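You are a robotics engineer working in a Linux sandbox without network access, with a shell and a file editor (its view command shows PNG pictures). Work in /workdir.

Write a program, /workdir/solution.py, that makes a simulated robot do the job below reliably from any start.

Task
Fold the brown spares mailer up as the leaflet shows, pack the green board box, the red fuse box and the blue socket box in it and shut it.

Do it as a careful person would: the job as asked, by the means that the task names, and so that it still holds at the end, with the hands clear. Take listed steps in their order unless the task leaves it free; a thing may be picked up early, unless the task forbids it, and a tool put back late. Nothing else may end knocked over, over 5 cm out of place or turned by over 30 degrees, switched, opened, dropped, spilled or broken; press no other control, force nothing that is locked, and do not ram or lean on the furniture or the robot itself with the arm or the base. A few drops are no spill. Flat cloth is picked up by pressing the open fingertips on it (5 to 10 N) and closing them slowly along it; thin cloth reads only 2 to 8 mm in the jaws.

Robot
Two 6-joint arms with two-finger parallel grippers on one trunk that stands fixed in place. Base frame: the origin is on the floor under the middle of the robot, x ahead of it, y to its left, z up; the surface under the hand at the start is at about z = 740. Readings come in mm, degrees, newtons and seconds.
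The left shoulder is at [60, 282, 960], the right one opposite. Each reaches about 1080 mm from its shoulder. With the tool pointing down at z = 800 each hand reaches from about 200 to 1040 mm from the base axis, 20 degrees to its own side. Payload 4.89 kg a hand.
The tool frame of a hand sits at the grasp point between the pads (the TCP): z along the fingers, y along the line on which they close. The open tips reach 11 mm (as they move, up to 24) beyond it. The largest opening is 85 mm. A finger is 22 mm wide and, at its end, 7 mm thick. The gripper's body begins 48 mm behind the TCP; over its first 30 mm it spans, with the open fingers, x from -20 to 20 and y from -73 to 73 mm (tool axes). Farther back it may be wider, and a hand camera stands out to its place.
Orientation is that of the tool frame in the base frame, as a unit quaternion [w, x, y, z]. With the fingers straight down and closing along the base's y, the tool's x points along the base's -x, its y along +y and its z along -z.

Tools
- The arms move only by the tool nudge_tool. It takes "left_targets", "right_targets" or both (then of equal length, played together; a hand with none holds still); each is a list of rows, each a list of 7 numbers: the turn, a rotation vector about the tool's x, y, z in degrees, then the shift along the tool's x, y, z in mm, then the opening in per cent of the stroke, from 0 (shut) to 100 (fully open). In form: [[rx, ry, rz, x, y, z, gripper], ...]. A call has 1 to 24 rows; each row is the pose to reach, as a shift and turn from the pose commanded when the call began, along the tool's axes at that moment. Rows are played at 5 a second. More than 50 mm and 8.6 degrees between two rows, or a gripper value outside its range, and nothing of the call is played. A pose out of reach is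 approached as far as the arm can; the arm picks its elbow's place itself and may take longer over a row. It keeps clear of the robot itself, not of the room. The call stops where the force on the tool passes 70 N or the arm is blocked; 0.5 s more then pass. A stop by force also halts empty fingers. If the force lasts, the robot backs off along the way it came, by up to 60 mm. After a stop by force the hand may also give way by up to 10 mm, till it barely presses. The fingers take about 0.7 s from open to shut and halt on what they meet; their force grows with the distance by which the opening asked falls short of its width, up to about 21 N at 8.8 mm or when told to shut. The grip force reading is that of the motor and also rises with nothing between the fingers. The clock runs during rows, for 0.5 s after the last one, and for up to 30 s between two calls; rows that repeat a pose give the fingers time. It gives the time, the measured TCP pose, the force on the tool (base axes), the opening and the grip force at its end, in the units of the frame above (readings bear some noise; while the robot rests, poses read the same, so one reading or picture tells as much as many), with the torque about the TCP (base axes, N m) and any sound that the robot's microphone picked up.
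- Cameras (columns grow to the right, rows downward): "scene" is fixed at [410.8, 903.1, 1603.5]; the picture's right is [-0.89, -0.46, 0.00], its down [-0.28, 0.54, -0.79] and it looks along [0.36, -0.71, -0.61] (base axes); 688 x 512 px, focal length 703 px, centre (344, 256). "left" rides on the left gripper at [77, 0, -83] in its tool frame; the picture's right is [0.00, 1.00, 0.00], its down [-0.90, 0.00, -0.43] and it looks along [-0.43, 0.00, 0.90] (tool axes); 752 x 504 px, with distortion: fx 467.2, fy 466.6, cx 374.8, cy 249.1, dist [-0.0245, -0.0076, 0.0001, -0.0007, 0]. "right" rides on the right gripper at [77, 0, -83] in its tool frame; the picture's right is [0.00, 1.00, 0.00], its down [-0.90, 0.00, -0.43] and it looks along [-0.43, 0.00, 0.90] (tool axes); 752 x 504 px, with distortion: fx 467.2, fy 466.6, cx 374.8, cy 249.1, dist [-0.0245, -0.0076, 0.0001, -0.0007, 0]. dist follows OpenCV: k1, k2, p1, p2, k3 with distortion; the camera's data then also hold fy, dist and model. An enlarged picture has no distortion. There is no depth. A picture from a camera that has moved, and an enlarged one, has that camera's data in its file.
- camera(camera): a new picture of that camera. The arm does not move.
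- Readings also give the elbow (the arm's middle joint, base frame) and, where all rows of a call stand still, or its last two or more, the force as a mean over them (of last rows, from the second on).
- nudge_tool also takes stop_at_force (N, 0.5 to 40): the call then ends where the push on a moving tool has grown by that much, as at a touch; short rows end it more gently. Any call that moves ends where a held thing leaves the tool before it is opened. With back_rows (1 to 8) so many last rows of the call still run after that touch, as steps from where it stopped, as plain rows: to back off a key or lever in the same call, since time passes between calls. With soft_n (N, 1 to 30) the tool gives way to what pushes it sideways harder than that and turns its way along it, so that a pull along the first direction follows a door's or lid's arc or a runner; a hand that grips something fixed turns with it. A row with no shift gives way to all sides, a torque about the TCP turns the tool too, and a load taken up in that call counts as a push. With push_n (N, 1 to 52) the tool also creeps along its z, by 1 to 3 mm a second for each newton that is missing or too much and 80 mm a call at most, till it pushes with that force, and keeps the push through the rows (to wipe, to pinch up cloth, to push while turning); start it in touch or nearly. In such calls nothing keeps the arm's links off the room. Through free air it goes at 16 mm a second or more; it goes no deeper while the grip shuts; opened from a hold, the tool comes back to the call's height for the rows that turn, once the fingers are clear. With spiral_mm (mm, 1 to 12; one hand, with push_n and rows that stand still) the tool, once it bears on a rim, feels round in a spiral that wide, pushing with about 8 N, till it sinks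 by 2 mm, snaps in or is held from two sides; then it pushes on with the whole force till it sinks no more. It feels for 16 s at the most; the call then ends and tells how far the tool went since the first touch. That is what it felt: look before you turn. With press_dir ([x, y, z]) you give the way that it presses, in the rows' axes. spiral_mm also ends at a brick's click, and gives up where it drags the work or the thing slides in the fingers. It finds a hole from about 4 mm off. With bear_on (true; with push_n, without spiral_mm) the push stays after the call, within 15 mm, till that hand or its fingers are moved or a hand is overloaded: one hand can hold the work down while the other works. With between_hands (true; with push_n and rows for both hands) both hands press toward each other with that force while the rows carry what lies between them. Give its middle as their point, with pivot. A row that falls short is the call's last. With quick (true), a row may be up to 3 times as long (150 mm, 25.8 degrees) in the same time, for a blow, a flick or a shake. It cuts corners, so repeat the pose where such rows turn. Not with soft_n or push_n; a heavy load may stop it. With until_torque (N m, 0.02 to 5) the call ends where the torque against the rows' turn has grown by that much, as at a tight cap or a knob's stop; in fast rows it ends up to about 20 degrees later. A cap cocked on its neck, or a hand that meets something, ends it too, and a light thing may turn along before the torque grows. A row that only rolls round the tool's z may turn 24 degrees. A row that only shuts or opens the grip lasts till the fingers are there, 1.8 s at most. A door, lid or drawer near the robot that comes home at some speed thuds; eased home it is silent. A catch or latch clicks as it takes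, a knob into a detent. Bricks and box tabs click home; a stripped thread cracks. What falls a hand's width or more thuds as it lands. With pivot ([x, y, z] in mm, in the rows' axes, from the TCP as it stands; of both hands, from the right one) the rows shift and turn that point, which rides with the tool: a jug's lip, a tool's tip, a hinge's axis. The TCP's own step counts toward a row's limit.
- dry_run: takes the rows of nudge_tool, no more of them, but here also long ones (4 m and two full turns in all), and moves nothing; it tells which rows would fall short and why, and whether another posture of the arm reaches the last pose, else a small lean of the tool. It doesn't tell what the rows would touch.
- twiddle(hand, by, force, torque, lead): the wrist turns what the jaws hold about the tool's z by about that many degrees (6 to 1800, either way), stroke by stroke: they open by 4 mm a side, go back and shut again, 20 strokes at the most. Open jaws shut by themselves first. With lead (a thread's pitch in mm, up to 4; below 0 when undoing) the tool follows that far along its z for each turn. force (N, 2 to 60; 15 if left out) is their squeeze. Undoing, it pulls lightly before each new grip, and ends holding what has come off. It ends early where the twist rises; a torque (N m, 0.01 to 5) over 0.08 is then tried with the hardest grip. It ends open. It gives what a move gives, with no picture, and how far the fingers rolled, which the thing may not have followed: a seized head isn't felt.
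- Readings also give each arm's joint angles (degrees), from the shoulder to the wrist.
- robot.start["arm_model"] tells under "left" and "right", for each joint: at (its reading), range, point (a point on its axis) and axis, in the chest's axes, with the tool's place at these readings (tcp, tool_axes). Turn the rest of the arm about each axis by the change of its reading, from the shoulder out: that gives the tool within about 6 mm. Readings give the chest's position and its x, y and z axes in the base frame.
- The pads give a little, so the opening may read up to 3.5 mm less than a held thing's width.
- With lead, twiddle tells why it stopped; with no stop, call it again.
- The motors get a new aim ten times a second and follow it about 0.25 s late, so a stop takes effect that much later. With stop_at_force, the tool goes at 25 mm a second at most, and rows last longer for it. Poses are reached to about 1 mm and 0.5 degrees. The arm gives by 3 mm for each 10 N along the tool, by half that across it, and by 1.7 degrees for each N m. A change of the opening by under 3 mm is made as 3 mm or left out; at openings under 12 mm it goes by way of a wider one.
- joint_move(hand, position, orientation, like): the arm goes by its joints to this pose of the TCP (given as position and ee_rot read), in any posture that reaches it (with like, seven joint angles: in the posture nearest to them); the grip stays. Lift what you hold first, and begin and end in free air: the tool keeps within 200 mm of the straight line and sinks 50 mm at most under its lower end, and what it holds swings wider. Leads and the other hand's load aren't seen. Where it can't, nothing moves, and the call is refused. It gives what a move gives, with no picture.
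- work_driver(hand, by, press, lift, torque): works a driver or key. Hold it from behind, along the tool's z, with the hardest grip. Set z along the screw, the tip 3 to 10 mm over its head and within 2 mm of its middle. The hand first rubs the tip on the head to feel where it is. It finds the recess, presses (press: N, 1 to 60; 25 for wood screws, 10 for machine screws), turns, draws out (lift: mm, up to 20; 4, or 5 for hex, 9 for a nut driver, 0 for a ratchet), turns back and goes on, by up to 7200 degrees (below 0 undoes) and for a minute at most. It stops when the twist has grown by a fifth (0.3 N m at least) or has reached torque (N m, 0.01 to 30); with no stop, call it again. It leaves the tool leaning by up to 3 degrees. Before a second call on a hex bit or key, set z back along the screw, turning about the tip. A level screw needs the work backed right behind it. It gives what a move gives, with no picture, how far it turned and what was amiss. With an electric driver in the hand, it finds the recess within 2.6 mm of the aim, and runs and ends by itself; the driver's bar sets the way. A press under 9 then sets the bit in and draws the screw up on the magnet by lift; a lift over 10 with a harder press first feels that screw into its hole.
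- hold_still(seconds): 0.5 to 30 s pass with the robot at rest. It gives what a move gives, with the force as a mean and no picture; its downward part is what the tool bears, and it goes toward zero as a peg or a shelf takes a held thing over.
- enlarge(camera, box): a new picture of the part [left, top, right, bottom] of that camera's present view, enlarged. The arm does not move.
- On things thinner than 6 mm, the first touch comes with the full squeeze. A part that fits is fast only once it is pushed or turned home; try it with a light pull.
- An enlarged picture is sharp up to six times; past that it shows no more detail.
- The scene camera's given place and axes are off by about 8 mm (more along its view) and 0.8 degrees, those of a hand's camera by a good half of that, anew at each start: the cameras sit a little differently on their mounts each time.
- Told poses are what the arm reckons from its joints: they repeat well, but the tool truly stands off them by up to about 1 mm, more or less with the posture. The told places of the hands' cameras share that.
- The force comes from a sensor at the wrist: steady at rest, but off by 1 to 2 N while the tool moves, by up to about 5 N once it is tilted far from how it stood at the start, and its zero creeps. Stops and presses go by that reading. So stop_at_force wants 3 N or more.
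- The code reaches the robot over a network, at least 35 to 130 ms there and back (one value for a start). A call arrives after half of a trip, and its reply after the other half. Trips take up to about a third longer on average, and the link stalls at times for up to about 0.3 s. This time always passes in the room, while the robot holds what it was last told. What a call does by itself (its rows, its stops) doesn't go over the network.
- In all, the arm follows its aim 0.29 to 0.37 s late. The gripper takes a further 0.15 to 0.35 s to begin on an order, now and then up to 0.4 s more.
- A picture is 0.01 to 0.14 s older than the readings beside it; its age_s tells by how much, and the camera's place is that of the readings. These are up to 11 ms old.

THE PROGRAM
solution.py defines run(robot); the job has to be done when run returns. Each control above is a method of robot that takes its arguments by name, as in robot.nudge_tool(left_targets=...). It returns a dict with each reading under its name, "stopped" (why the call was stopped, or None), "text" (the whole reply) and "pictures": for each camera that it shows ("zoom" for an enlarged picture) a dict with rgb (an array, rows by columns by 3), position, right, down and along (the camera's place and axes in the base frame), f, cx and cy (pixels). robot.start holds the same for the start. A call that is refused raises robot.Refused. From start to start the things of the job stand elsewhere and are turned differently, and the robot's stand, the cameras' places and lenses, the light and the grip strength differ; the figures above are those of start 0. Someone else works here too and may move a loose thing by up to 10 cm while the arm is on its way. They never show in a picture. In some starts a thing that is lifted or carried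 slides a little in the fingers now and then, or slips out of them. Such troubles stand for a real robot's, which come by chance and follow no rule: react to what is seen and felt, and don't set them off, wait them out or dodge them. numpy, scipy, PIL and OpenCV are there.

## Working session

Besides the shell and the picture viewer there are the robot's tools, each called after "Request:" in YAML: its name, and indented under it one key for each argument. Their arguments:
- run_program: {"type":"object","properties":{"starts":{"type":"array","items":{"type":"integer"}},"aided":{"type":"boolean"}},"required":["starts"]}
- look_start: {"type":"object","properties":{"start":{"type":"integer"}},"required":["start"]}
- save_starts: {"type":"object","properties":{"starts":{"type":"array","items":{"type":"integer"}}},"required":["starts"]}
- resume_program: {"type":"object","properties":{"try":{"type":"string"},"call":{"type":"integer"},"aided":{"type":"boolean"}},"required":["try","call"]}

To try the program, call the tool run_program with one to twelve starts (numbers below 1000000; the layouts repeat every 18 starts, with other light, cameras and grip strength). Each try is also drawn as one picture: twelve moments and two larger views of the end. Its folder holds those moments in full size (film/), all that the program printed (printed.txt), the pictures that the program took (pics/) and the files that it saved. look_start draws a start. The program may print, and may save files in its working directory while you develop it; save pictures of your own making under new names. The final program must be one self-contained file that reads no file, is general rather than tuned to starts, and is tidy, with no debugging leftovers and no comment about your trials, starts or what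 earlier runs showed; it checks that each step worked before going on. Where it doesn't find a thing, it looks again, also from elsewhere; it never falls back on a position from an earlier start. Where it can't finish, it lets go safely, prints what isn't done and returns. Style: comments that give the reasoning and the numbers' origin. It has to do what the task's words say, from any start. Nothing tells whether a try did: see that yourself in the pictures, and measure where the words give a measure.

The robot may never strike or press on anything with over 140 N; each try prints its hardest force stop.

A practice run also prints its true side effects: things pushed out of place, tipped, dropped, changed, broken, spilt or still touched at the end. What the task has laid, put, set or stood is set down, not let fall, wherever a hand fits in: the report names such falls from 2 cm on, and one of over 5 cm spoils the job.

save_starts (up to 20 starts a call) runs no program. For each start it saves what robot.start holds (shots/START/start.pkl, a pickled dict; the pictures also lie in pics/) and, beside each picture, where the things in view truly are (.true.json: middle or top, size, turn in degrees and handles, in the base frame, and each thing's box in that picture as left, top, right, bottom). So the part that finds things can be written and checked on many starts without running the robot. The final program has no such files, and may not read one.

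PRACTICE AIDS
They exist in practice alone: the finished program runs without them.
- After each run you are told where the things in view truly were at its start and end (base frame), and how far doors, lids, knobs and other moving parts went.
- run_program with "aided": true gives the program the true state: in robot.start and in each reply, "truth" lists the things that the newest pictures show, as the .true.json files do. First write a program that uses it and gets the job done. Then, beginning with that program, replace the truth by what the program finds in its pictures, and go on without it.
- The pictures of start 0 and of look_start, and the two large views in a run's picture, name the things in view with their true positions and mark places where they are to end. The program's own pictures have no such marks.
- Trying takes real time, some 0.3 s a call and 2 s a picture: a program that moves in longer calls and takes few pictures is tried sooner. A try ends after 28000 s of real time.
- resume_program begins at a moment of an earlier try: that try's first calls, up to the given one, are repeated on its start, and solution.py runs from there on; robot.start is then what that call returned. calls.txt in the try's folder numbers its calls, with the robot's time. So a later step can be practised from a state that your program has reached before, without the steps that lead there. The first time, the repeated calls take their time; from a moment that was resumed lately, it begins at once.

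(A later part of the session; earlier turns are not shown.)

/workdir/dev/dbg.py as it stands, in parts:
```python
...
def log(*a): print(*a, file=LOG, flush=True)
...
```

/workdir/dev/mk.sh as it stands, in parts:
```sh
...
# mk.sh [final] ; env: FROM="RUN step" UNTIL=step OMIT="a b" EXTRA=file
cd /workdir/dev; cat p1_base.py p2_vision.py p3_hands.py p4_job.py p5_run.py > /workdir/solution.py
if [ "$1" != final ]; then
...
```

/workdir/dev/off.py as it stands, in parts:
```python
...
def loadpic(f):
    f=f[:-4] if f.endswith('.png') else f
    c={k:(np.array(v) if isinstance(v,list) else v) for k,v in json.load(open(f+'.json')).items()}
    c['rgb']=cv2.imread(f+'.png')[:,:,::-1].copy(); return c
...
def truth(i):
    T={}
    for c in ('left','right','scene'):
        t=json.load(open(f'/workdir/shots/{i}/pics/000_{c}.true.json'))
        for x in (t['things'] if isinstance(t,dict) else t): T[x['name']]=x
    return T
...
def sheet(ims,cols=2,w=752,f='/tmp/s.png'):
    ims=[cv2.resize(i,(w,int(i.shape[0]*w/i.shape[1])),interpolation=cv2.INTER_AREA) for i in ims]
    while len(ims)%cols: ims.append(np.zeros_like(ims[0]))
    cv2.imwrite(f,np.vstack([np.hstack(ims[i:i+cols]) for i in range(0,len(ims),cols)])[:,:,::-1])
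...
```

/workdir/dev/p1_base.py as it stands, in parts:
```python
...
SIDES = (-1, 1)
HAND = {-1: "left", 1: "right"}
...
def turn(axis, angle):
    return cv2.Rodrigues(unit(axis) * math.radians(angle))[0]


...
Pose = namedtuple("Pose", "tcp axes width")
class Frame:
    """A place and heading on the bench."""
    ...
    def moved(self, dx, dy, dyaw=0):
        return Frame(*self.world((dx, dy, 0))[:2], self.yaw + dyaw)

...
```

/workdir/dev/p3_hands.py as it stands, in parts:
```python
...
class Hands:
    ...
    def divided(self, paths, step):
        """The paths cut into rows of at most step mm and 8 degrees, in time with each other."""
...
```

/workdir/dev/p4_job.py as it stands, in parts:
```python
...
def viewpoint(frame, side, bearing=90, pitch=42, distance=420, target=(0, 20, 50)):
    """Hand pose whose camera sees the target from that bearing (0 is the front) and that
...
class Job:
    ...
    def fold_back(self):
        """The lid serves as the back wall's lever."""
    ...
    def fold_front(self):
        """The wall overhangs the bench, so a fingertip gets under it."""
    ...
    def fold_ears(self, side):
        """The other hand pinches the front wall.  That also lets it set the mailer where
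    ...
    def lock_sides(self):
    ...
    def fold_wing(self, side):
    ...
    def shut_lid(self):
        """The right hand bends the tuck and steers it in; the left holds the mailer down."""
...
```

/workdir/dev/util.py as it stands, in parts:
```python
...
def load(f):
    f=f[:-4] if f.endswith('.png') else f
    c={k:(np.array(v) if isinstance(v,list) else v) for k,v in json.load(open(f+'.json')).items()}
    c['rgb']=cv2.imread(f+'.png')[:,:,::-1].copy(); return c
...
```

```bash
cd /workdir; cat dev/off.py | head -60; python3 - <<'E'
import json,glob
for i in range(18):
    T={}
    for f in glob.glob(f'shots/{i}/pics/*.true.json'):
        d=json.load(open(f))
        L=d if isinstance(d,list) else d.get('things',d)
        for t in L: T[t['name']]=t
    o='%2d '%i
    for n,t in T.items():
        if 'now' in t: continue
        c=t.get('centre') or t.get('top')
        o+=' %s(%d %d y%d)'%(n.split()[0][:5],c[0],c[1],t.get('yaw',0))
    print(o)
E
ls runs | tail -8; du -sh runs
```

```text
"""offline helpers: exec this to get the program's functions"""
import json,pickle,time,glob,sys,os
for _f in ('p1_base','p2_vision'): exec(open('/workdir/dev/%s.py'%_f).read())
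np.set_printoptions(precision=1,suppress=True,linewidth=200)
def loadpic(f):
    f=f[:-4] if f.endswith('.png') else f
    c={k:(np.array(v) if isinstance(v,list) else v) for k,v in json.load(open(f+'.json')).items()}
    c['rgb']=cv2.imread(f+'.png')[:,:,::-1].copy(); return c
def pose_of(c,width=85):
    r,d,a=c['right'],c['down'],c['along']
    x=-0.9023*d-0.4311*a; z=-0.4311*d+0.9023*a
    ax=np.c_[x,r,z]; return Pose(c['position']-ax@[77,0,-83],ax,width)
def mkview(f,mount=None,width=85):
    c=loadpic(f); v=View(c,pose_of(c,width),np.zeros(6) if mount is None else mount); v.rgb=c['rgb']; v.c=c
    lens=np.array([[v.focal[0],0,v.centre[0]],[0,v.focal[1],v.centre[1]],[0,0,1]]); v.rgb=cv2.undistort(c['rgb'],lens,c.get('dist',np.zeros(5)))
    return v
def truth(i):
    T={}
    for c in ('left','right','scene'):
        t=json.load(open(f'/workdir/shots/{i}/pics/000_{c}.true.json'))
        for x in (t['things'] if isinstance(t,dict) else t): T[x['name']]=x
    return T
def draw(v,slabs,colour=None,spacing=6):
    im=v.rgb.copy(); im[v.free==0]//=2
    if slabs:
        _,_,p,n=silhouette(v,slabs,spacing); o=edge_offsets(v.share(colour or BROWN),p,n,3)
        for q,k in zip(p,o): cv2.circle(im,(int(round(q[0])),int(round(q[1]))),1,(0,0,255) if abs(k)<=3 else (255,0,0),-1)
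    return im
def wire(v,slabs,im=None):
    im=v.rgb.copy() if im is None else im
    for s in slabs:
        p=v.project(np.array(s.outline,float)@s.axes[:,:2].T+s.origin); cv2.polylines(im,[np.round(p*8).astype(np.int32)],True,(0,0,255),1,cv2.LINE_AA,3)
    return im
def sheet(ims,cols=2,w=752,f='/tmp/s.png'):
    ims=[cv2.resize(i,(w,int(i.shape[0]*w/i.shape[1])),interpolation=cv2.INTER_AREA) for i in ims]
    while len(ims)%cols: ims.append(np.zeros_like(ims[0]))
    cv2.imwrite(f,np.vstack([np.hstack(ims[i:i+cols]) for i in range(0,len(ims),cols)])[:,:,::-1])
def runviews(run):
    """[(call, view, truth)] of a run's hand pictures, with the run's calibration"""
    d=sorted(glob.glob('/workdir/runs/%s*'%run))[0]
    P=[p for p in pickle.load(open(d+'/pics.pkl','rb')) if p[1]!='scene']
    fs=sorted(f for f in glob.glob(d+'/pics/*.png') if f.endswith(('left.png','right.png')) and not os.path.basename(f).startswith('000'))[-len(P):]
    st=sorted(glob.glob(d+'/state_*.pkl'),key=os.path.getsize)[-1]
    mounts={k[1]:v[1] for k,v in dict((a[1],b) for a,b in pickle.load(open(st,'rb'))[1])['mounts'][1]}
    out=[]
    for (n,cam,w,t),f in zip(P,fs):
        s=-1 if cam=='left' else 1; assert f.endswith(cam+'.png')
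        out.append((n,lambda f=f,s=s,w=w:mkview(f,mounts[s].copy(),w[s]),{x['name'].replace('brown spares mailer ',''):x for x in t or []}))
    return out
 0  brown(733 28 y-97) green(936 244 y158) brown(737 27 y-97) red(762 -258 y-60) blue(898 -198 y-15)
 1  brown(819 4 y64) green(960 376 y-15) brown(816 5 y64) red(876 -273 y96) blue(1006 -285 y-73)
 2  brown(860 87 y97) green(985 328 y-1) brown(856 87 y97) red(761 -225 y147) blue(850 -287 y-143)
 3  brown(719 18 y-112) green(835 382 y-151) brown(722 17 y-112) red(815 -275 y-133) blue(921 -327 y-154)
 4  brown(728 -108 y-91) green(811 345 y-120) brown(732 -108 y-91) red(915 -387 y154) blue(957 -276 y-110)
 5  brown(721 104 y-122) green(937 351 y-3) brown(725 101 y-122) red(764 -249 y-36) blue(1020 -225 y158)
 6  brown(741 87 y141) green(837 374 y86) brown(739 84 y141) red(788 -162 y104) blue(835 -269 y-100)
 7  brown(792 195 y-30) green(1047 430 y-93) brown(794 198 y-30) red(786 -29 y-153) blue(988 -50 y-15)
 8  brown(763 98 y-99) green(911 307 y147) brown(767 97 y-99) red(989 -91 y147) blue(1018 -252 y-13)
 9  brown(675 4 y-85) green(927 263 y43) brown(679 4 y-85) red(874 -230 y3) blue(783 -346 y179)
10  brown(762 -92 y-98) green(920 238 y76) brown(766 -93 y-98) red(923 -313 y-18) blue(1046 -281 y-49)
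11  brown(777 -24 y3) green(1028 338 y79) brown(777 -20 y3) red(875 -185 y-164) blue(941 -357 y-41)
12  brown(714 127 y-84) green(860 342 y48) brown(718 128 y-84) red(985 -190 y-153) blue(887 -124 y87)
13  brown(822 150 y69) green(1046 227 y-34) brown(818 151 y69) red(726 -243 y-25) blue(707 -130 y-26)
14  brown(753 130 y-95) green(937 347 y-73) brown(757 129 y-95) red(829 -148 y-126) blue(805 -242 y-31)
15  brown(713 37 y-60) green(823 413 y-93) brown(716 39 y-60) red(941 -184 y-113) blue(774 -364 y15)
16  brown(757 145 y-115) green(739 387 y112) brown(761 143 y-115) red(979 -223 y94) blue(859 -360 y12)
17  brown(723 54 y-92) green(813 402 y35) brown(727 54 y-92) red(987 -73 y-172) blue(1038 -139 y-175)
030_start0
031_start0
032_start0
033_start0
034_start1
034_start17
034_start2
034_start7
341M	runs
```

```bash
cd /workdir; cat > dev/lay.py <<'E'
exec(open('/workdir/dev/off.py').read())
ims=[]
for i in range(18):
    im=cv2.imread(f'/workdir/shots/{i}/pics/000_scene.png')[:,:,::-1].copy()
    cv2.putText(im,str(i),(10,40),0,1.4,(255,0,0),3); ims.append(im)
sheet(ims,cols=5,w=400)
E
python3 dev/lay.py; python3 -c "
exec(open('/workdir/dev/off.py').read())
for k,v in truth(2).items(): print(k,v)
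" | cut -c1-260 | head -30
```

```text
brown spares mailer {'name': 'brown spares mailer', 'centre': [860.0, 87.0, 741.0], 'size': [186.0, 108.0, 3.0], 'yaw': 97.0, 'tilt': 0, 'foot_top_z': [740.0, 743.0], 'box': [309, 252, 378, 336]}
green board box {'name': 'green board box', 'centre': [985.0, 328.0, 748.0], 'size': [75.0, 46.0, 16.0], 'yaw': -1.0, 'tilt': 0, 'foot_top_z': [740.0, 756.0], 'box': [251, 394, 298, 426]}
brown spares mailer inside {'name': 'brown spares mailer inside', 'top': [856.0, 87.0, 743.0], 'size': [142.0, 81.0], 'yaw': 97.0}
red fuse box {'name': 'red fuse box', 'centre': [761.0, -225.0, 748.0], 'size': [50.0, 34.0, 16.0], 'yaw': 147.0, 'tilt': 0, 'foot_top_z': [740.0, 756.0], 'box': [364, 171, 390, 191]}
blue socket box {'name': 'blue socket box', 'centre': [850.0, -287.0, 748.0], 'size': [55.0, 36.0, 16.0], 'yaw': -143.0, 'tilt': 0, 'foot_top_z': [740.0, 756.0], 'box': [325, 154, 352, 175]}
brown spares mailer right lid wing {'name': 'brown spares mailer right lid wing', 'centre': [682.0, 172.0, 741.0], 'handles': [[669.0, 192.0, 741.0]], 'moves': 'turns', 'axis': [0.99, 0.11, 0.0], 'pivot': [686.0, 150.0, 741.0], 'now': 0.0, 'shut_open': [90.0, 
brown spares mailer right back ear {'name': 'brown spares mailer right back ear', 'centre': [765.0, 191.0, 741.0], 'handles': [[767.0, 209.0, 741.0]], 'moves': 'turns', 'axis': [0.99, 0.11, 0.0], 'pivot': [765.0, 167.0, 741.0], 'now': 0.0, 'shut_open': [90.0, 
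brown spares mailer left lid wing {'name': 'brown spares mailer left lid wing', 'centre': [706.0, -36.0, 741.0], 'handles': [[698.0, -58.0, 741.0]], 'moves': 'turns', 'axis': [-0.99, -0.11, 0.0], 'pivot': [705.0, -13.0, 741.0], 'now': 0.0, 'shut_open': [90.0, 
brown spares mailer right inner wall {'name': 'brown spares mailer right inner wall', 'centre': [839.0, 277.0, 741.0], 'handles': [[836.0, 299.0, 741.0]], 'moves': 'turns', 'axis': [0.99, 0.11, 0.0], 'pivot': [842.0, 247.0, 741.0], 'now': 0.0, 'shut_open': [90
brown spares mailer lid {'name': 'brown spares mailer lid', 'centre': [694.0, 68.0, 741.0], 'moves': 'turns', 'axis': [-0.11, 0.99, 0.0], 'pivot': [746.0, 74.0, 741.0], 'now': -0.0, 'shut_open': [90.0, 0.0], 'box': [389, 246, 459, 319]}
brown spares mailer right wall top {'name': 'brown spares mailer right wall top', 'centre': [842.0, 244.0, 741.0], 'moves': 'turns', 'axis': [0.99, 0.11, 0.0], 'pivot': [843.0, 240.0, 741.0], 'now': 0.0, 'shut_open': [90.0, 0.0], 'box': [327, 357, 383, 368]}
brown spares mailer tuck flap {'name': 'brown spares mailer tuck flap', 'centre': [615.0, 59.0, 741.0], 'handles': [[596.0, 57.0, 741.0]], 'moves': 'turns', 'axis': [-0.11, 0.99, 0.0], 'pivot': [642.0, 62.0, 741.0], 'now': -0.0, 'shut_open': [90.0, 0.0], 'box'
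brown spares mailer right outer wall {'name': 'brown spares mailer right outer wall', 'centre': [846.0, 210.0, 741.0], 'moves': 'turns', 'axis': [0.99, 0.11, 0.0], 'pivot': [850.0, 180.0, 741.0], 'now': -0.0, 'shut_open': [90.0, 0.0], 'box': [321, 328, 385, 36
brown spares mailer back wall {'name': 'brown spares mailer back wall', 'centre': [776.0, 77.0, 741.0], 'moves': 'turns', 'axis': [-0.11, 0.99, 0.0], 'pivot': [807.0, 81.0, 741.0], 'now': -0.0, 'shut_open': [90.0, 0.0], 'box': [360, 250, 408, 327]}
brown spares mailer left back ear {'name': 'brown spares mailer left back ear', 'centre': [791.0, -35.0, 741.0], 'handles': [[797.0, -53.0, 741.0]], 'moves': 'turns', 'axis': [-0.99, -0.11, 0.0], 'pivot': [786.0, -12.0, 741.0], 'now': 0.0, 'shut_open': [90.0, 
brown spares mailer right front ear {'name': 'brown spares mailer right front ear', 'centre': [930.0, 210.0, 741.0], 'handles': [[924.0, 227.0, 741.0]], 'moves': 'turns', 'axis': [0.99, 0.11, 0.0], 'pivot': [935.0, 186.0, 741.0], 'now': -0.0, 'shut_open': [90.
```

View /tmp/s.png

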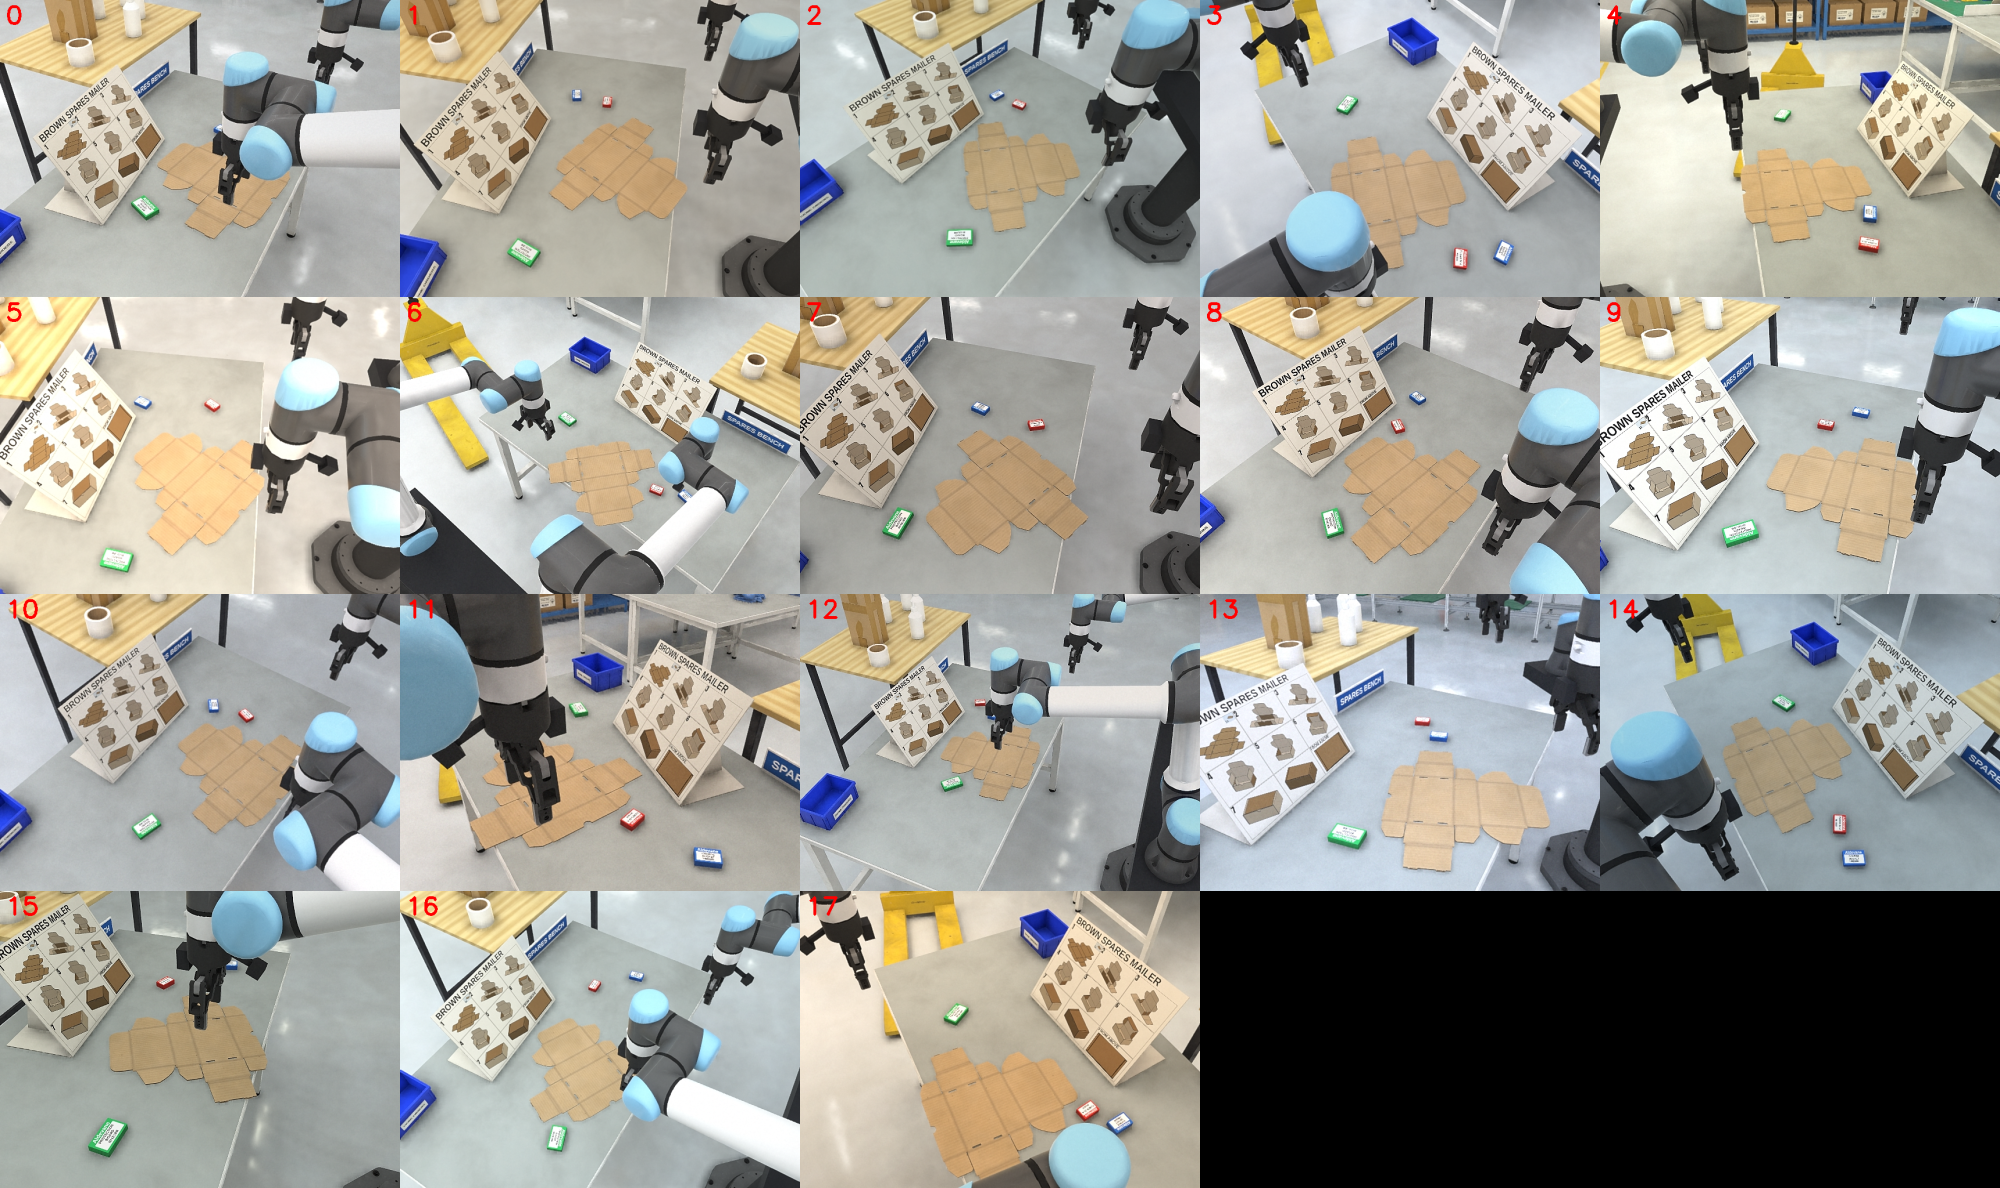

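```bash
cd /workdir; cut -c1-230 runs/034_start2/log.txt | tail -50; echo; cut -c1-230 runs/034_start7/log.txt | tail -40; cat runs/034_start2/printed.txt | tail; tail -3 runs/034_start17/calls.txt | cut -c1-200
```

```text
 67 fold_back:790 |l -111 -27 280 F-1 -2 -2 w0 | M -1 -1 2 y-0.1 t0|
 68 fold_back:791 |l -91 107 222 F-1 -2 -2 w0 | M -1 -1 2 y-0.1 t0|
 69 fold_back:792 |r 12 19 147 F0 -1 -3 w0 | M -1 -1 2 y-0.1 t0|
 70 fold_back:796 |r 144 63 162 F0 -1 -3 w0 | M -1 -1 2 y-0.1 t0|
 71 fold_back:797 |r 145 71 130 F0 -1 -2 w0 | M -1 -1 2 y-0.1 t0|
 72 fold_back:798 |l -203 -190 168 F-1 -1 -1 w0 | M -1 -1 2 y-0.1 t0|
 73 fold_back:798 |l -208 -195 153 F-1 -2 -2 w0 | M -1 -1 2 y-0.1 t0|
 74 fold_back:799 |l -208 -195 153 F-1 -2 -2 w0|r 145 71 130 F0 -2 -2 w0 | M -1 -1 2 y-0.1 t0|
 75 fold_back:800 |l -107 -10 278 F-1 -2 -2 w0 | M -1 -1 2 y-0.1 t0|
 76 fold_back:801 |l -199 47 328 F-1 -2 -2 w0|r 143 62 167 F0 -1 -3 w0 | M -1 -1 2 y-0.1 t0| left hand out of reach, approached as far as the arm can: row 4 (row 4: joint 3 at its end (1 is at the shoulder); short by 12.0 mm and 0
 77 look:697 |l -128 56 393 F0 1 -1 w85|r 95 80 316 F1 -1 -2 w85 | M -1 -1 2 y-0.1 t0|
SEE fit 0.98 at 550 125 -136.0 err [-1.2 -1.2] -0.0 back=-0 |  t0.1
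 80 fold_back:782 |l -121 175 211 F-1 -1 -2 w0|r 45 -46 136 F0 0 -2 w0 | M -1 -1 2 y-0.0 t0| left hand out of reach, approached as far as the arm can: row 11 (row 11: joint 3 at its end (1 is at the shoulder); short by 16.0 mm and
 81 fold_back:784 |r 45 -37 110 F0 -1 -2 w0 | M -1 -1 2 y-0.0 t0|
 82 fold_back:785 |l -81 151 195 F-1 -1 -2 w0 | M -1 -1 2 y-0.0 t0|
 83 fold_back:786 |r 44 -50 146 F1 0 -3 w0 | M -1 -1 2 y-0.0 t0|
 84 fold_back:788 |r -22 27 177 F0 -1 -2 w0 | M -1 -1 2 y-0.0 t0|
 85 fold_back:789 |r -21 39 143 F0 -1 -2 w0 | M -1 -1 2 y-0.0 t0|
 86 fold_back:790 |l -127 -34 286 F0 -1 -2 w0 | M -1 -1 2 y-0.0 t0|
 87 fold_back:791 |l -87 100 245 F-1 -2 -2 w0 | M -1 -1 2 y-0.0 t0|
 88 fold_back:792 |r -22 28 172 F0 -1 -3 w0 | M -1 -1 2 y-0.0 t0|
 89 fold_back:796 |r 100 94 199 F0 -1 -2 w0 | M -1 -1 2 y-0.0 t0|
 90 fold_back:797 |r 100 105 169 F0 -1 -2 w0 | M -1 -1 2 y-0.0 t0|
 91 fold_back:798 |l -254 -161 161 F-1 -2 -1 w0 | M -1 -1 2 y-0.0 t0|
 92 fold_back:798 |l -261 -161 147 F-1 -1 -2 w0 | M -1 -1 2 y-0.0 t0|
 93 fold_back:799 |l -261 -161 147 F0 -1 -2 w0|r 100 105 169 F0 -1 -2 w0 | M -1 -1 2 y-0.0 t0|
 94 fold_back:800 |l -121 -19 287 F-1 -2 -2 w0 | M -1 -1 2 y-0.0 t0|
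 95 fold_back:801 |l -197 46 351 F-1 -1 -2 w0|r 99 92 205 F0 -1 -2 w0 | M -1 -1 2 y-0.0 t0| left hand out of reach, approached as far as the arm can: row 4 (row 4: joint 3 at its end (1 is at the shoulder); short by 12.0 mm and 0.
 96 look:697 |l -122 34 410 F0 0 -1 w85|r 44 82 352 F0 -1 -2 w85 | M -1 -1 2 y-0.0 t0|
SEE fit 0.97 at 550 126 -136.0 err [-1.3 -0.7] -0.0 back=-0 |  t0.1
 99 fold_back:782 |l -118 178 202 F-1 -1 -2 w0|r 29 -53 137 F0 -1 -2 w0 | M -1 -1 2 y-0.0 t0| left hand out of reach, approached as far as the arm can: row 13 (row 13: joint 3 at its end (1 is at the shoulder); short by 11.0 mm an
100 fold_back:784 |r 30 -42 111 F0 -1 -2 w0 | M -1 -1 2 y-0.0 t0|
101 fold_back:785 |l -76 155 187 F-1 -1 -2 w0 | M -1 -1 2 y-0.0 t0|
102 fold_back:786 |r 29 -55 146 F0 -1 -3 w0 | M -1 -1 2 y-0.0 t0|
103 fold_back:788 |r -37 22 178 F1 -1 -2 w0 | M -1 -1 2 y-0.0 t0|
104 fold_back:789 |r -36 34 145 F0 -2 -2 w0 | M -1 -1 2 y-0.0 t0|
105 fold_back:790 |l -118 -30 282 F0 -1 -2 w0 | M -1 -1 2 y-0.0 t0|
106 fold_back:791 |l -82 106 238 F-1 -2 -2 w0 | M -1 -1 2 y-0.0 t0|
107 fold_back:792 |r -37 24 173 F1 -1 -3 w0 | M -1 -1 2 y-0.0 t0|
108 fold_back:796 |r 84 88 201 F0 -1 -3 w0 | M -1 -1 2 y-0.0 t0|
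109 fold_back:797 |r 85 99 170 F0 -1 -2 w0 | M -1 -1 2 y-0.0 t0|
110 fold_back:798 |l -239 -163 160 F-1 -1 -2 w0 | M -1 -1 2 y-0.0 t0|
111 fold_back:798 |l -246 -165 145 F-1 -2 -2 w0 | M -1 -1 2 y-0.0 t0|
112 fold_back:799 |l -246 -165 145 F-1 -2 -2 w0|r 85 99 170 F0 -1 -2 w0 | M -1 -1 2 y-0.0 t0|
113 fold_back:800 |l -112 -14 282 F-1 -2 -2 w0 | M -1 -1 2 y-0.0 t0|
114 fold_back:801 |l -194 51 344 F-1 -2 -2 w0|r 84 86 206 F0 -1 -3 w0 | M -1 -1 2 y-0.0 t0| left hand out of reach, approached as far as the arm can: row 4 (row 4: joint 3 at its end (1 is at the shoulder); short by 11.0 mm and 0.
115 look:697 |l -119 43 406 F0 1 -2 w85|r 28 77 353 F0 -2 -2 w85 | M -1 -1 2 y-0.0 t0|
SEE fit 0.96 at 550 125 -136.0 err [-1.3 -1. ] -0.0 back=-0 |  t0.1
FAILED raise_walls GiveUp('the back wall does not stay up')
END 119

===== survey after call 0
  1 survey_views:662 |l -201 600 330 F0 0 0 w85|r 200 600 330 F0 0 0 w85 | 
SEE fit 0.97 at 787 190 -30.5 err [1.6 6.8] 0.5  mounts [ 1.7 -0.2  1.1 -0.5 -0.  -0.1] [-1.7 -1.   1.   0.1 -0.3 -0.1] |  t1.4
  4 survey:677 |l -412 760 303 F-1 0 0 w85|r -63 760 303 F0 0 0 w85 | 
  7 survey:677 |l -338 616 303 F0 1 0 w85|r -138 617 303 F1 0 0 w85 | 
SEE fit 0.97 at 792 194 -30.8 err [-0.4  1.5] 0.8  mounts [ 5.8  5.3  2.6 -0.4 -0.1  0.3] [-0.8  2.5 -2.7 -0.2 -0.4 -0. ] |  t0.3
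EDGE 633.3 243.0 -90.40 (np.float64(16.191567063331604),)
ITEM green board box 1051 429 86 ('err [1.2 4.  8. ] 1', 'tilt', 0, True)
ITEM red fuse box 785 -31 27 ('err [1.8 1.1 8. ] 0', 'tilt', 0, True)
ITEM blue socket box 990 -54 -15 ('err [-2.5  3.3  8. ] -0', 'tilt', 0, True)
===== clear_bench after call 9
 10 grips:982 DRY  every row is in reach
 11 pick:999 |l -339 37 290 F0 0 0 w85|r 71 -649 290 F0 0 0 w85 | M -0 1 1 y0.8 t0|
 12 pick:1000 |r 109 -196 126 F0 0 0 w85 | M -0 1 1 y0.8 t0|
ITEM red fuse box 784 -28 27 ('err [ 1.  -1.7  8. ] -0', 'tilt', 0, True)
 14 pick:1006 |r 107 -194 41 F0 0 0 w50 | M -0 1 1 y0.8 t0|
 15 pick:1007 |r 108 -194 7 F-1 0 0 w50 | M -0 1 1 y0.8 t0|
 16 pick:1008 |r 108 -194 4 F-1 1 0 w33 | M -0 1 1 y0.8 t0| R(107 -192 8 y57 t0) 
 17 park:1058 |r 305 -368 10 F-1 0 0 w33 | M -0 1 1 y0.8 t0| R(304 -367 14 y58 t0) 
 18 set_down:1022 |r 305 -368 4 F0 0 1 w33 | M -0 1 1 y0.8 t0| R(304 -367 8 y57 t0)  STOP stopped in row 6 (right hand): the force on the tool changed by as muc
 19 set_down:1024 |r 305 -368 35 F0 0 0 w42 | M -0 1 1 y0.8 t0|
 20 park:1060 |r 69 -647 290 F-1 1 0 w85 | M -0 1 1 y0.8 t0|
 21 grips:982 DRY  every row is in reach
 22 grips:982 DRY None right hand would fall short: row 1, 2, 3 (row 1: joint 3 at its end (1 is at the shoulder); short by 100.0 mm and 2.0 degrees; no clear posture reaches the last pose from here)
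 23 grips:982 DRY None right hand would fall short: row 1, 2, 3 (row 1: joint 3 at its end (1 is at the shoulder); short by 100.0 mm and 13.0 degrees; no clear posture reaches the last pose from here)
 24 grips:982 DRY None right hand would fall short: row 2, 3 (row 2: joint 3 at its end (1 is at the shoulder); short by 20.0 mm and 0.0 degrees; no clear posture reaches the last pose from here; it does with the tool turned by [1
 25 grips:982 DRY None right hand would fall short: row 1, 2, 3 (row 1: joint 3 at its end (1 is at the shoulder); short by 16.0 mm and 2.0 degrees; no clear posture reaches the last pose from here; it does with the tool turned by
 26 grips:982 DRY  every row is in reach
FAILED clear_bench GiveUp('there is no room to put the blue socket box aside')
END 28
Stopped: the back wall does not stay up.  Not done: raising front and back wall, turning the ears in, locking the side walls, packing the boxes, turning the wings in, shutting the lid
266 624.9 s nudge_tool
267 625.0 s camera
268 625.0 s camera
```

```bash
cd /workdir; python3 - <<'E'
import pickle,json
s=pickle.load(open('shots/2/start.pkl','rb'))
print(s.keys())
print(json.dumps(s['arm_model'],default=lambda x:x.tolist())[:2500])
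print(s['text'][:1500])
E
```

```text
dict_keys(['stopped', 'text', 'clock', 'left_position', 'left_ee_rot', 'left_wrist_force', 'left_moment', 'left_grip_width', 'left_finger_force', 'left_joint angles', 'left_elbow', 'right_position', 'right_ee_rot', 'right_wrist_force', 'right_moment', 'right_grip_width', 'right_finger_force', 'right_joint angles', 'right_elbow', 'chest position', 'chest axes', 'pictures', 'arm_model'])
{"left": {"at": [2.25, 13.3, 0.0, 84.02, 97.34, 90.0, 2.25], "range": [[-170.0, 170.0], [-95.0, 112.0], [0.0, 0.0], [2.0, 164.0], [-66.0, 273.0], [-170.0, 170.0], [-175.0, 175.0]], "point": [[60.0, 420.0, 0.0], [54.6, 282.1, 0.0], [54.6, 282.1, 0.0], [157.5, 409.2, 413.6], [546.0, 393.9, 363.6], [541.0, 267.0, 363.6], [640.9, 263.1, 263.6]], "axis": [[0.0, 0.0, -1.0], [0.0393, 0.9992, 0.0], [0.0, 0.0, 0.0], [0.0393, 0.9992, 0.0], [-0.0393, -0.9992, 0.0], [0.9992, -0.0393, 0.0001], [-0.0001, 0.0, 1.0]], "slides": [false, false, false, false, false, false, false], "tcp": [640.9, 263.1, 121.6], "tool_axes": [[-1.0, 0.0001, -0.0001], [0.0001, 1.0, 0.0], [0.0001, 0.0, -1.0]]}, "right": {"at": [2.02, 5.0, 0.0, 103.64, 108.59, 90.08, 2.08], "range": [[-170.0, 170.0], [-95.0, 112.0], [0.0, 0.0], [2.0, 164.0], [-66.0, 273.0], [-170.0, 170.0], [-175.0, 175.0]], "point": [[60.0, -420.0, 0.0], [55.1, -282.1, 0.0], [55.1, -282.1, 0.0], [96.8, -411.7, 423.4], [468.0, -398.6, 298.1], [463.5, -271.7, 298.1], [563.4, -268.3, 198.0]], "axis": [[0.0, 0.0, 1.0], [-0.0353, 0.9994, 0.0], [0.0, 0.0, 0.0], [-0.0353, 0.9994, 0.0], [0.0353, -0.9994, 0.0], [-0.9994, -0.0353, 0.001], [-0.0009, -0.0015, -1.0]], "slides": [false, false, false, false, false, false, false], "tcp": [563.2, -268.5, 55.9], "tool_axes": [[-1.0, 0.001, 0.0009], [0.001, 1.0, -0.0015], [-0.0009, -0.0015, -1.0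]]}}
clock: 0.0
left_position: [640.7, 263.1, 1081.6]
left_ee_rot: [0.0, 0.0, 1.0, 0.0]
left_wrist_force: [0.0, 0.0, 0.0]
left_moment: [0.0, 0.0, 0.0]
left_grip_width: 85.0
left_finger_force: 0.1
left_joint angles: [2.3, 13.3, 0.0, 84.0, 97.3, 90.0, 2.2]
left_elbow: [156.9, 409.1, 1373.9]
right_position: [563.2, -268.4, 1015.8]
right_ee_rot: [-0.001, 0.001, 1.0, -0.001]
right_wrist_force: [0.0, 0.0, 0.0]
right_moment: [0.0, 0.0, 0.0]
right_grip_width: 85.0
right_finger_force: 0.0
right_joint angles: [2.0, 5.0, 0.0, 103.6, 108.6, 90.1, 2.1]
right_elbow: [97.0, -412.0, 1383.1]
chest position: [-0.0, 0.0, 959.9]
chest axes: [[1.0, 0.0, 0.0], [0.0, 1.0, 0.0], [0.0, 0.0, 1.0]]
```

```bash
cd /workdir; cat > dev/ik.py <<'E'
"""offline reach check: exec this"""
import pickle,sys
for _f in ('p1_base','p2_vision','p3_hands','p4_job'): exec(open('/workdir/dev/%s.py'%_f).read())
np.set_printoptions(precision=0,suppress=True,linewidth=200)
S=pickle.load(open('/workdir/shots/2/start.pkl','rb'))
J=[0,1,3,4,5,6]
class Arm:
    def __init__(s,side):
        m=S['arm_model'][HAND[side]]; s.q0=np.array(m['at'])[J]; s.rng=np.array(m['range'])[J]
        s.pt=np.array(m['point'])[J]+S['chest position']; s.ax=np.array(m['axis'])[J]; s.tcp=np.array(m['tcp'])+S['chest position']; s.R=np.array(m['tool_axes']).T; s.q=s.q0.copy()
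    def fk(s,q):
        R=np.eye(3);t=np.zeros(3);P=[];A=[]
        for p,a,d in zip(s.pt,s.ax,q-s.q0):
            P.append(R@p+t);A.append(R@a); r=turn(a,d); t=t+R@(p-r@p); R=R@r
        return R@s.tcp+t,R@s.R,np.array(P),np.array(A)
    def go(s,pose):
        q=s.q.copy()
        for _ in range(25):
            p,R,P,A=s.fk(q); e=np.r_[pose.tcp-p,300*Rotation.from_matrix(pose.axes@R.T).as_rotvec()]
            if np.linalg.norm(e)<0.3: break
            Jm=np.r_[np.cross(A,p-P).T,300*A.T]
            q=np.clip(q+np.clip(np.degrees(np.linalg.solve(Jm.T@Jm+25*np.eye(6),Jm.T@e)),-10,10),*s.rng.T)
        s.q=q; return np.linalg.norm(e),q,P
class FakeHands(Hands):
    def __init__(s):
        s.arms={k:Arm(k) for k in SIDES}; s.aims={k:Pose(a.tcp,a.R,85) for k,a in s.arms.items()}; s.log=[]; s.mounts={}
    heard=property(lambda s:'click click',lambda s,v:None)
    def pose(s,side): return s.aims[side]
    def move(s,paths,step=40,**kw):
        f=sys._getframe(1)
        for k,tr in s.divided(paths,40).items():
            for p in tr:
                e,q,P=s.arms[k].go(p); s.log.append((f.f_code.co_name,k,e,q,P,p))
            s.aims[k]=tr[-1]
    def wait(s,t): pass
def mock(st,lifter):
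    job=Job.__new__(Job); job.hands=h=FakeHands(); job.move=h.move; job.box=job.station=st; job.angles={}; job.lifter=lifter
    def look(loose=()): job.move({s:[viewpoint(job.station,s)] for s in SIDES})
    job.look=look
    look(); job.fold_back(); look(); job.fold_front(); look(); job.fold_ears(1); look(); job.fold_ears(-1); look(); job.lock_sides(); job.fold_wing(1); look(); job.fold_wing(-1); look(); job.shut_lid(); look()
    return h.log
def report(log,all=False):
    seen={}
    for n,k,e,q,P,p in log: seen.setdefault((n,k),[]).append((e,*q,np.hypot(*P[3:,:2].T).min(),P[2:,2].min()-740))
    for (n,k),v in seen.items():
        v=np.array(v); lo,hi=v.min(0),v.max(0)
        bad=hi[0]>1 or lo[3]<15 or hi[3]>155 or lo[5]<15 and hi[5]>-15 or hi[5]>160 or lo[7]<200
        if bad or all: print('  %-11s%2d err %3.0f'%(n,k,hi[0]),' '.join('%4.0f..%-4.0f'%z for z in zip(lo[1:7],hi[1:7])),'trunk %.0f low %.0f'%(lo[7],lo[8]),'*' if bad else '')
E
cat > /tmp/t.py <<'E'
exec(open('/workdir/dev/ik.py').read())
print('straight 647'); report(mock(Frame(647,0,-90),-1),True)
e=Frame(643,241,-135)
for x in (150,200,250,300):
    st=e.moved(x,15); print(x,st.x,st.y); report(mock(st,1))
E
python3 /tmp/t.py
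```

```text
straight 647
  look       -1 err   0  -15..27      8..42     47..135    89..195    36..105   -88..14   trunk 317 low 258 
  look        1 err   0  -10..19      5..42     47..110    89..137    36..89    -88..8    trunk 539 low 258 
  fold_back   1 err   0  -11..8      18..48     88..119   105..170    45..67    -81..12   trunk 503 low 104 
  fold_back  -1 err   0  -16..1      14..70     50..107    97..121    35..66    -82..1    trunk 655 low 109 
  swing      -1 err   0    1..3      26..67     53..122   120..155    35..35      1..6    trunk 518 low 130 
  fold_front  1 err   0   -3..7      19..48     86..109   104..157    45..67    -82..10   trunk 596 low 109 
  fold_front -1 err   0    2..42      8..50     94..138   113..209    67..118   -80..32   trunk 261 low 98 
  fold_ears  -1 err   0   -8..13     18..36     91..112   109..153    41..67    -87..-13  trunk 519 low 166 
  fold_ear    1 err   0  -13..2      20..51     85..123   101..191    32..66    -83..37   trunk 567 low 112 
  fold_ears   1 err   0   -8..13     18..36     91..111   109..153    41..67    -87..-13  trunk 519 low 166 
  fold_ear   -1 err   0  -13..2      20..50     85..123   101..192    32..66    -83..37   trunk 562 low 112 
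  hold_ears   1 err   0    2..25     14..43     91..120   112..189    68..104   -79..21   trunk 393 low 144 
  roll_side  -1 err   0  -18..19     18..42     88..117   104..147    45..90    -83..19   trunk 558 low 79 
  release     1 err   0   17..25     28..46     41..121    86..189    90..104   -70..21   trunk 387 low 146 
  roll_side   1 err   0  -18..19     23..42     92..126   126..181    45..95    -25..19   trunk 414 low 79 
  release    -1 err   0   18..20     31..46     41..94     86..134    90..90    -70..18   trunk 559 low 177 
  lock_sides  1 err   0   17..17     42..45     84..89    129..131    90..90     17..17   trunk 585 low 177 
  fold_wing   1 err   0  -13..1      20..46     75..94     91..135    32..66    -83..2    trunk 651 low 210 
  pinch_tuck -1 err   0    6..20     22..46     43..79     88..103    73..90    -84..-70  trunk 630 low 344 
  fold_wing  -1 err   0  -13..1      20..46     75..94     91..135    32..66    -83..2    trunk 651 low 210 
  pinch_tuck  1 err   0    6..20     22..46     43..79     88..103    73..90    -84..-70  trunk 630 low 344 
  shut_lid   -1 err   0    3..7      20..40     84..92    109..135    65..68    -87..-82  trunk 631 low 197 
  shut_lid    1 err   0   20..30     29..63     47..105    91..242    90..120   -90..-66  trunk 422 low 67 
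150 547.5405845398161 124.32738110421965
  look       -1 err 899  -23..18      3..112     2..144   -66..162    49..88   -143..-6   trunk 511 low -99 *
  fold_front -1 err   0  -28..-0      5..56     75..158    85..236    47..72   -133..-35  trunk 414 low 98 *
  fold_wing  -1 err 730  -10..1      32..112     2..61    -66..74     39..75   -132..-48  trunk 742 low -99 *
  shut_lid   -1 err 884   -7..4     112..112     2..2     -66..-66    63..77   -143..-120 trunk 735 low -99 *
  shut_lid    1 err  27   29..51     30..60     55..84     25..125    90..170   -16..90   trunk 377 low 167 *
200 512.1852454804887 88.97204204489228
  fold_back   1 err   0   -9..32     -9..51    123..157   135..225    49..80    -12..82   trunk 255 low 95 *
  fold_front -1 err   0  -25..6       2..64     80..162    88..252    48..71   -130..-30  trunk 374 low 98 *
  fold_ear    1 err   0    5..43    -10..56    124..156   136..255    56..103   -10..98   trunk 216 low 85 *
  roll_side   1 err   0   31..55     20..66    106..162   133..261    80..121    80..99   trunk 187 low 79 *
  fold_wing   1 err   0  -10..25    -15..36    123..159   134..232    46..80    -11..76   trunk 312 low 181 *
  fold_wing  -1 err 110   -3..5      28..82      2..72     20..77     49..74   -129..-57  trunk 697 low 197 *
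  shut_lid    1 err  24   28..52     23..53     68..94     32..130    90..170   -17..90   trunk 332 low 167 *
250 476.82990642116135 53.6167029855649
  look        1 err   0    2..40    -29..14     91..163   105..221    54..92    -19..72   trunk 247 low 243 *
  fold_back   1 err   4  -19..28    -23..50    129..164   133..228    42..79    -14..80   trunk 260 low 99 *
  fold_front -1 err   0  -21..14      1..71     86..164    90..264    50..70   -127..-23  trunk 338 low 98 *
  fold_ear    1 err  12   -6..42    -19..63    130..164   133..268    49..102   -13..98   trunk 217 low 85 *
  fold_ears   1 err   0   27..41    -13..35    125..157   137..238    76..88    -15..78   trunk 244 low 166 *
  hold_ears   1 err   0   30..56    -15..36    107..128   126..147    88..125    -7..103  trunk 196 low 144 *
  roll_side   1 err  51   27..55     16..79    115..164   137..273    77..121    77..100  trunk 170 low 64 *
  fold_wing   1 err  25  -23..22    -27..34    129..164   131..238    38..79    -14..74   trunk 303 low 182 *
  shut_lid    1 err  21   26..53     16..48     80..104    37..134    90..170   -19..90   trunk 288 low 167 *
300 441.474567361834 18.26136392623752
  look       -1 err   0   -8..31     -7..43     68..157    66..178    53..88   -130..-5   trunk 381 low 258 *
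  look        1 err  90  -12..39    -51..8      99..164   106..215    45..92    -21..70   trunk 235 low 257 *
  fold_back   1 err  41  -34..19    -74..51    134..164   118..229    36..77    -18..74   trunk 264 low 104 *
  swing       1 err   0  -10..46     13..46    141..147   210..231    48..91     50..91   trunk 199 low 124 *
  fold_front  1 err   0   19..30    -27..49    133..158   128..230    71..80    -14..80   trunk 259 low 109 *
  fold_front -1 err  22  -14..22     -2..73     90..164    93..271    52..74   -123..-17  trunk 306 low 98 *
  fold_ear    1 err 233  -25..42    -31..112   135..164   128..273    37..101   -17..97   trunk 219 low 36 *
  fold_ears   1 err  20   22..41    -22..39    133..164   134..253    72..88    -17..75   trunk 231 low 166 *
  hold_ears   1 err   0   28..57    -24..32    115..134   128..148    87..125    -9..104  trunk 170 low 144 *
  release     1 err   0   24..57      8..32     95..125   104..148    90..125   -21..105  trunk 181 low 146 *
  roll_side   1 err 334   16..57     11..112   123..164   139..273    70..121    69..102  trunk 155 low 0 *
  fold_wing   1 err 106  -45..18    -67..36    134..164    96..247    32..77    -18..70   trunk 299 low 183 *
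  shut_lid    1 err  17   24..53     10..43     90..112    42..137    90..170   -21..90   trunk 246 low 167 *
```

```bash
cd /workdir; python3 - <<'E'
import re
s=open('dev/ik.py').read()
s=s.replace("""        q=s.q.copy()
        for _ in range(25):""","""        q=s.q.copy(); q[2]=max(q[2],30)
        for _ in range(60):""").replace("-10,10)","-3,3)")
s=s.replace("s.log.append((f.f_code.co_name,k,e,q,P,p))","s.log.append((f.f_code.co_name+':%d'%f.f_lineno*DETAIL,k,e,q,P,p))")
s=s.replace("J=[0,1,3,4,5,6]","J=[0,1,3,4,5,6]; DETAIL=0")
s=s.replace("""'  %-11s%2d""","""'  %-15s%2d""")
s=s.replace("        s.q=q; return","        s.q=q if np.linalg.norm(e)<5 else s.q; return")
open('dev/ik.py','w').write(s)
E
cat > /tmp/t.py <<'E'
exec(open('/workdir/dev/ik.py').read())
e=Frame(643,241,-135); DETAIL=1
for x in (130,150,175,200):
    st=e.moved(x,15); print(x,st.x,st.y); report(mock(st,1))
E
python3 /tmp/t.py
```

```text
130 561.6827201635471 138.4695167279506
  fold_front:227 -1 err   0  -29..-4     10..53     72..156    83..231    47..72   -135..-59  trunk 431 low 98 *
  fold_front:232 -1 err   0  -18..-2     23..39    140..157   204..215    51..59    -54..-37  trunk 433 low 143 *
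  fold_wing:571  -1 err 741   -8..-2     34..112     2..58    -66..72     50..76   -133..-65  trunk 760 low -99 *
  fold_wing:573  -1 err 692   -8..0      66..112     2..31    -66..49     48..54    -65..-62  trunk 789 low -99 *
  shut_lid:618    1 err  28   31..51     35..63     49..77     22..118    95..170   -14..90   trunk 404 low 167 *
  shut_lid:621    1 err  28   29..51     33..63     49..77     22..118    90..170   -16..90   trunk 396 low 167 *
150 547.5405845398161 124.32738110421965
  fold_front:227 -1 err   0  -28..-3      8..56     75..157    85..237    47..72   -133..-57  trunk 413 low 98 *
  fold_front:232 -1 err   0  -16..-0     24..39    141..158   208..219    52..60    -52..-35  trunk 416 low 143 *
  fold_front:233 -1 err   0  -25..-19     5..16    150..156   174..195    48..50    -63..-56  trunk 440 low 210 *
  fold_wing:571  -1 err 727   -8..-1     32..112     2..61    -66..74     49..75   -132..-63  trunk 742 low -99 *
  fold_wing:573  -1 err 693   -7..1      63..112     2..37    -66..53     48..54    -64..-61  trunk 787 low -99 *
  shut_lid:618    1 err  27   30..51     32..60     55..81     25..120    95..170   -15..90   trunk 386 low 167 *
  shut_lid:621    1 err  27   29..51     30..60     55..81     25..119    90..170   -16..90   trunk 377 low 167 *
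175 529.8629150101524 106.64971157455597
  fold_front:227 -1 err   0  -27..-2      6..60     78..159    86..244    48..71   -132..-53  trunk 393 low 98 *
  fold_front:232 -1 err   0  -13..3      26..40    142..160   214..223    53..62    -48..-32  trunk 396 low 143 *
  fold_front:233 -1 err   0  -23..-17     4..16    152..158   176..200    49..51    -61..-53  trunk 418 low 210 *
  roll_side:326   1 err   0   33..54     22..38    104..158   135..241    82..121    82..99   trunk 195 low 177 *
  roll_side:327   1 err   0   34..36     48..62    143..155   246..254    82..83     82..83   trunk 243 low 79 *
  fold_wing:571  -1 err 718   -6..1      30..112     2..64    -66..75     50..75   -130..-62  trunk 719 low -99 *
  fold_wing:573  -1 err  35   -1..2      60..79      2..43     27..56     51..54    -63..-60  trunk 835 low 210 *
  shut_lid:618    1 err  25   30..51     29..56     62..86     29..122    95..170   -15..90   trunk 363 low 167 *
  shut_lid:621    1 err  25   28..52     27..56     62..86     29..122    90..170   -17..90   trunk 354 low 167 *
200 512.1852454804887 88.97204204489228
  fold_back:211   1 err   0   -9..32     -7..22    135..157   196..206    49..79     52..82   trunk 255 low 255 *
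  fold_front:227 -1 err   0  -25..-0      4..64     80..161    88..252    48..71   -130..-49  trunk 373 low 98 *
  fold_front:230 -1 err   0   -6..6      37..57    143..156   221..244    57..64    -41..-30  trunk 378 low 98 *
  fold_front:232 -1 err   0   -9..6      27..40    143..162   219..227    55..64    -44..-30  trunk 376 low 143 *
  fold_front:233 -1 err   0  -21..-14     2..17    155..160   179..205    50..53    -58..-49  trunk 398 low 210 *
  fold_ear:260    1 err   0    5..43    -10..56    124..156   136..254    56..88    -10..89   trunk 216 low 85 *
  roll_side:326   1 err   0   32..55     20..42    108..162   137..248    81..121    80..99   trunk 187 low 177 *
  roll_side:327   1 err   0   32..35     52..66    147..159   252..261    81..83     81..83   trunk 245 low 79 *
  fold_wing:571   1 err   0  -10..25    -15..2     123..159   134..203    46..80    -11..53   trunk 312 low 275 *
  fold_wing:573   1 err   0   -5..6      13..33    143..156   215..228    49..58     57..67   trunk 386 low 185 *
  fold_wing:571  -1 err 110   -1..2      28..82      2..67     20..77     54..74   -129..-63  trunk 697 low 197 *
  shut_lid:618    1 err  24   29..51     26..53     68..91     32..124    95..170   -16..90   trunk 341 low 167 *
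  shut_lid:621    1 err  24   28..52     23..53     68..91     32..124    90..170   -17..90   trunk 332 low 167 *
```

```bash
cd /workdir; cat > /tmp/t.py <<'E'
exec(open('/workdir/dev/off.py').read())
ims=[]
for i in (7,13,16,14,2,10,4,1):
    c=loadpic(f'/workdir/shots/{i}/pics/000_scene.png')
    x,y=np.meshgrid(np.arange(1500,300,-3.),np.arange(900,-900,-3.),indexing='ij')
    P=np.stack([x,y,0*x+740],-1)-c['position']; z=P@c['along']
    u=c['cx']+c['f']*(P@c['right'])/z; v=c['cy']+c['f']*(P@c['down'])/z
    im=cv2.remap(c['rgb'],u.astype('f'),v.astype('f'),cv2.INTER_LINEAR)
    for k in range(-800,900,200):
        cv2.line(im,(int((900-k)/3),0),(int((900-k)/3),400),(255,0,0),1); cv2.putText(im,str(k),(int((900-k)/3),395),0,.4,(255,255,0),1)
    for k in range(400,1500,200):
        cv2.line(im,(0,int((1500-k)/3)),(600,int((1500-k)/3)),(255,0,0),1); cv2.putText(im,str(k),(0,int((1500-k)/3)),0,.4,(255,255,0),1)
    cv2.putText(im,str(i),(540,40),0,1,(255,255,0),2); ims.append(im)
sheet(ims,cols=3,w=600)
E
python3 /tmp/t.py; ls runs/033_start0; cat runs/033_start0/printed.txt | tail -5
```

```text
calls.txt
film
film.png
log.txt
pics
pics.pkl
printed.txt
solution.py
state_clear_bench.pkl
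state_lock_sides.pkl
state_pack.pkl
state_place_blank.pkl
state_raise_walls.pkl
state_shut.pkl
state_survey.pkl
state_turn_ears_in.pkl
state_turn_wings_in.pkl
The mailer is folded, packed and shut.
```

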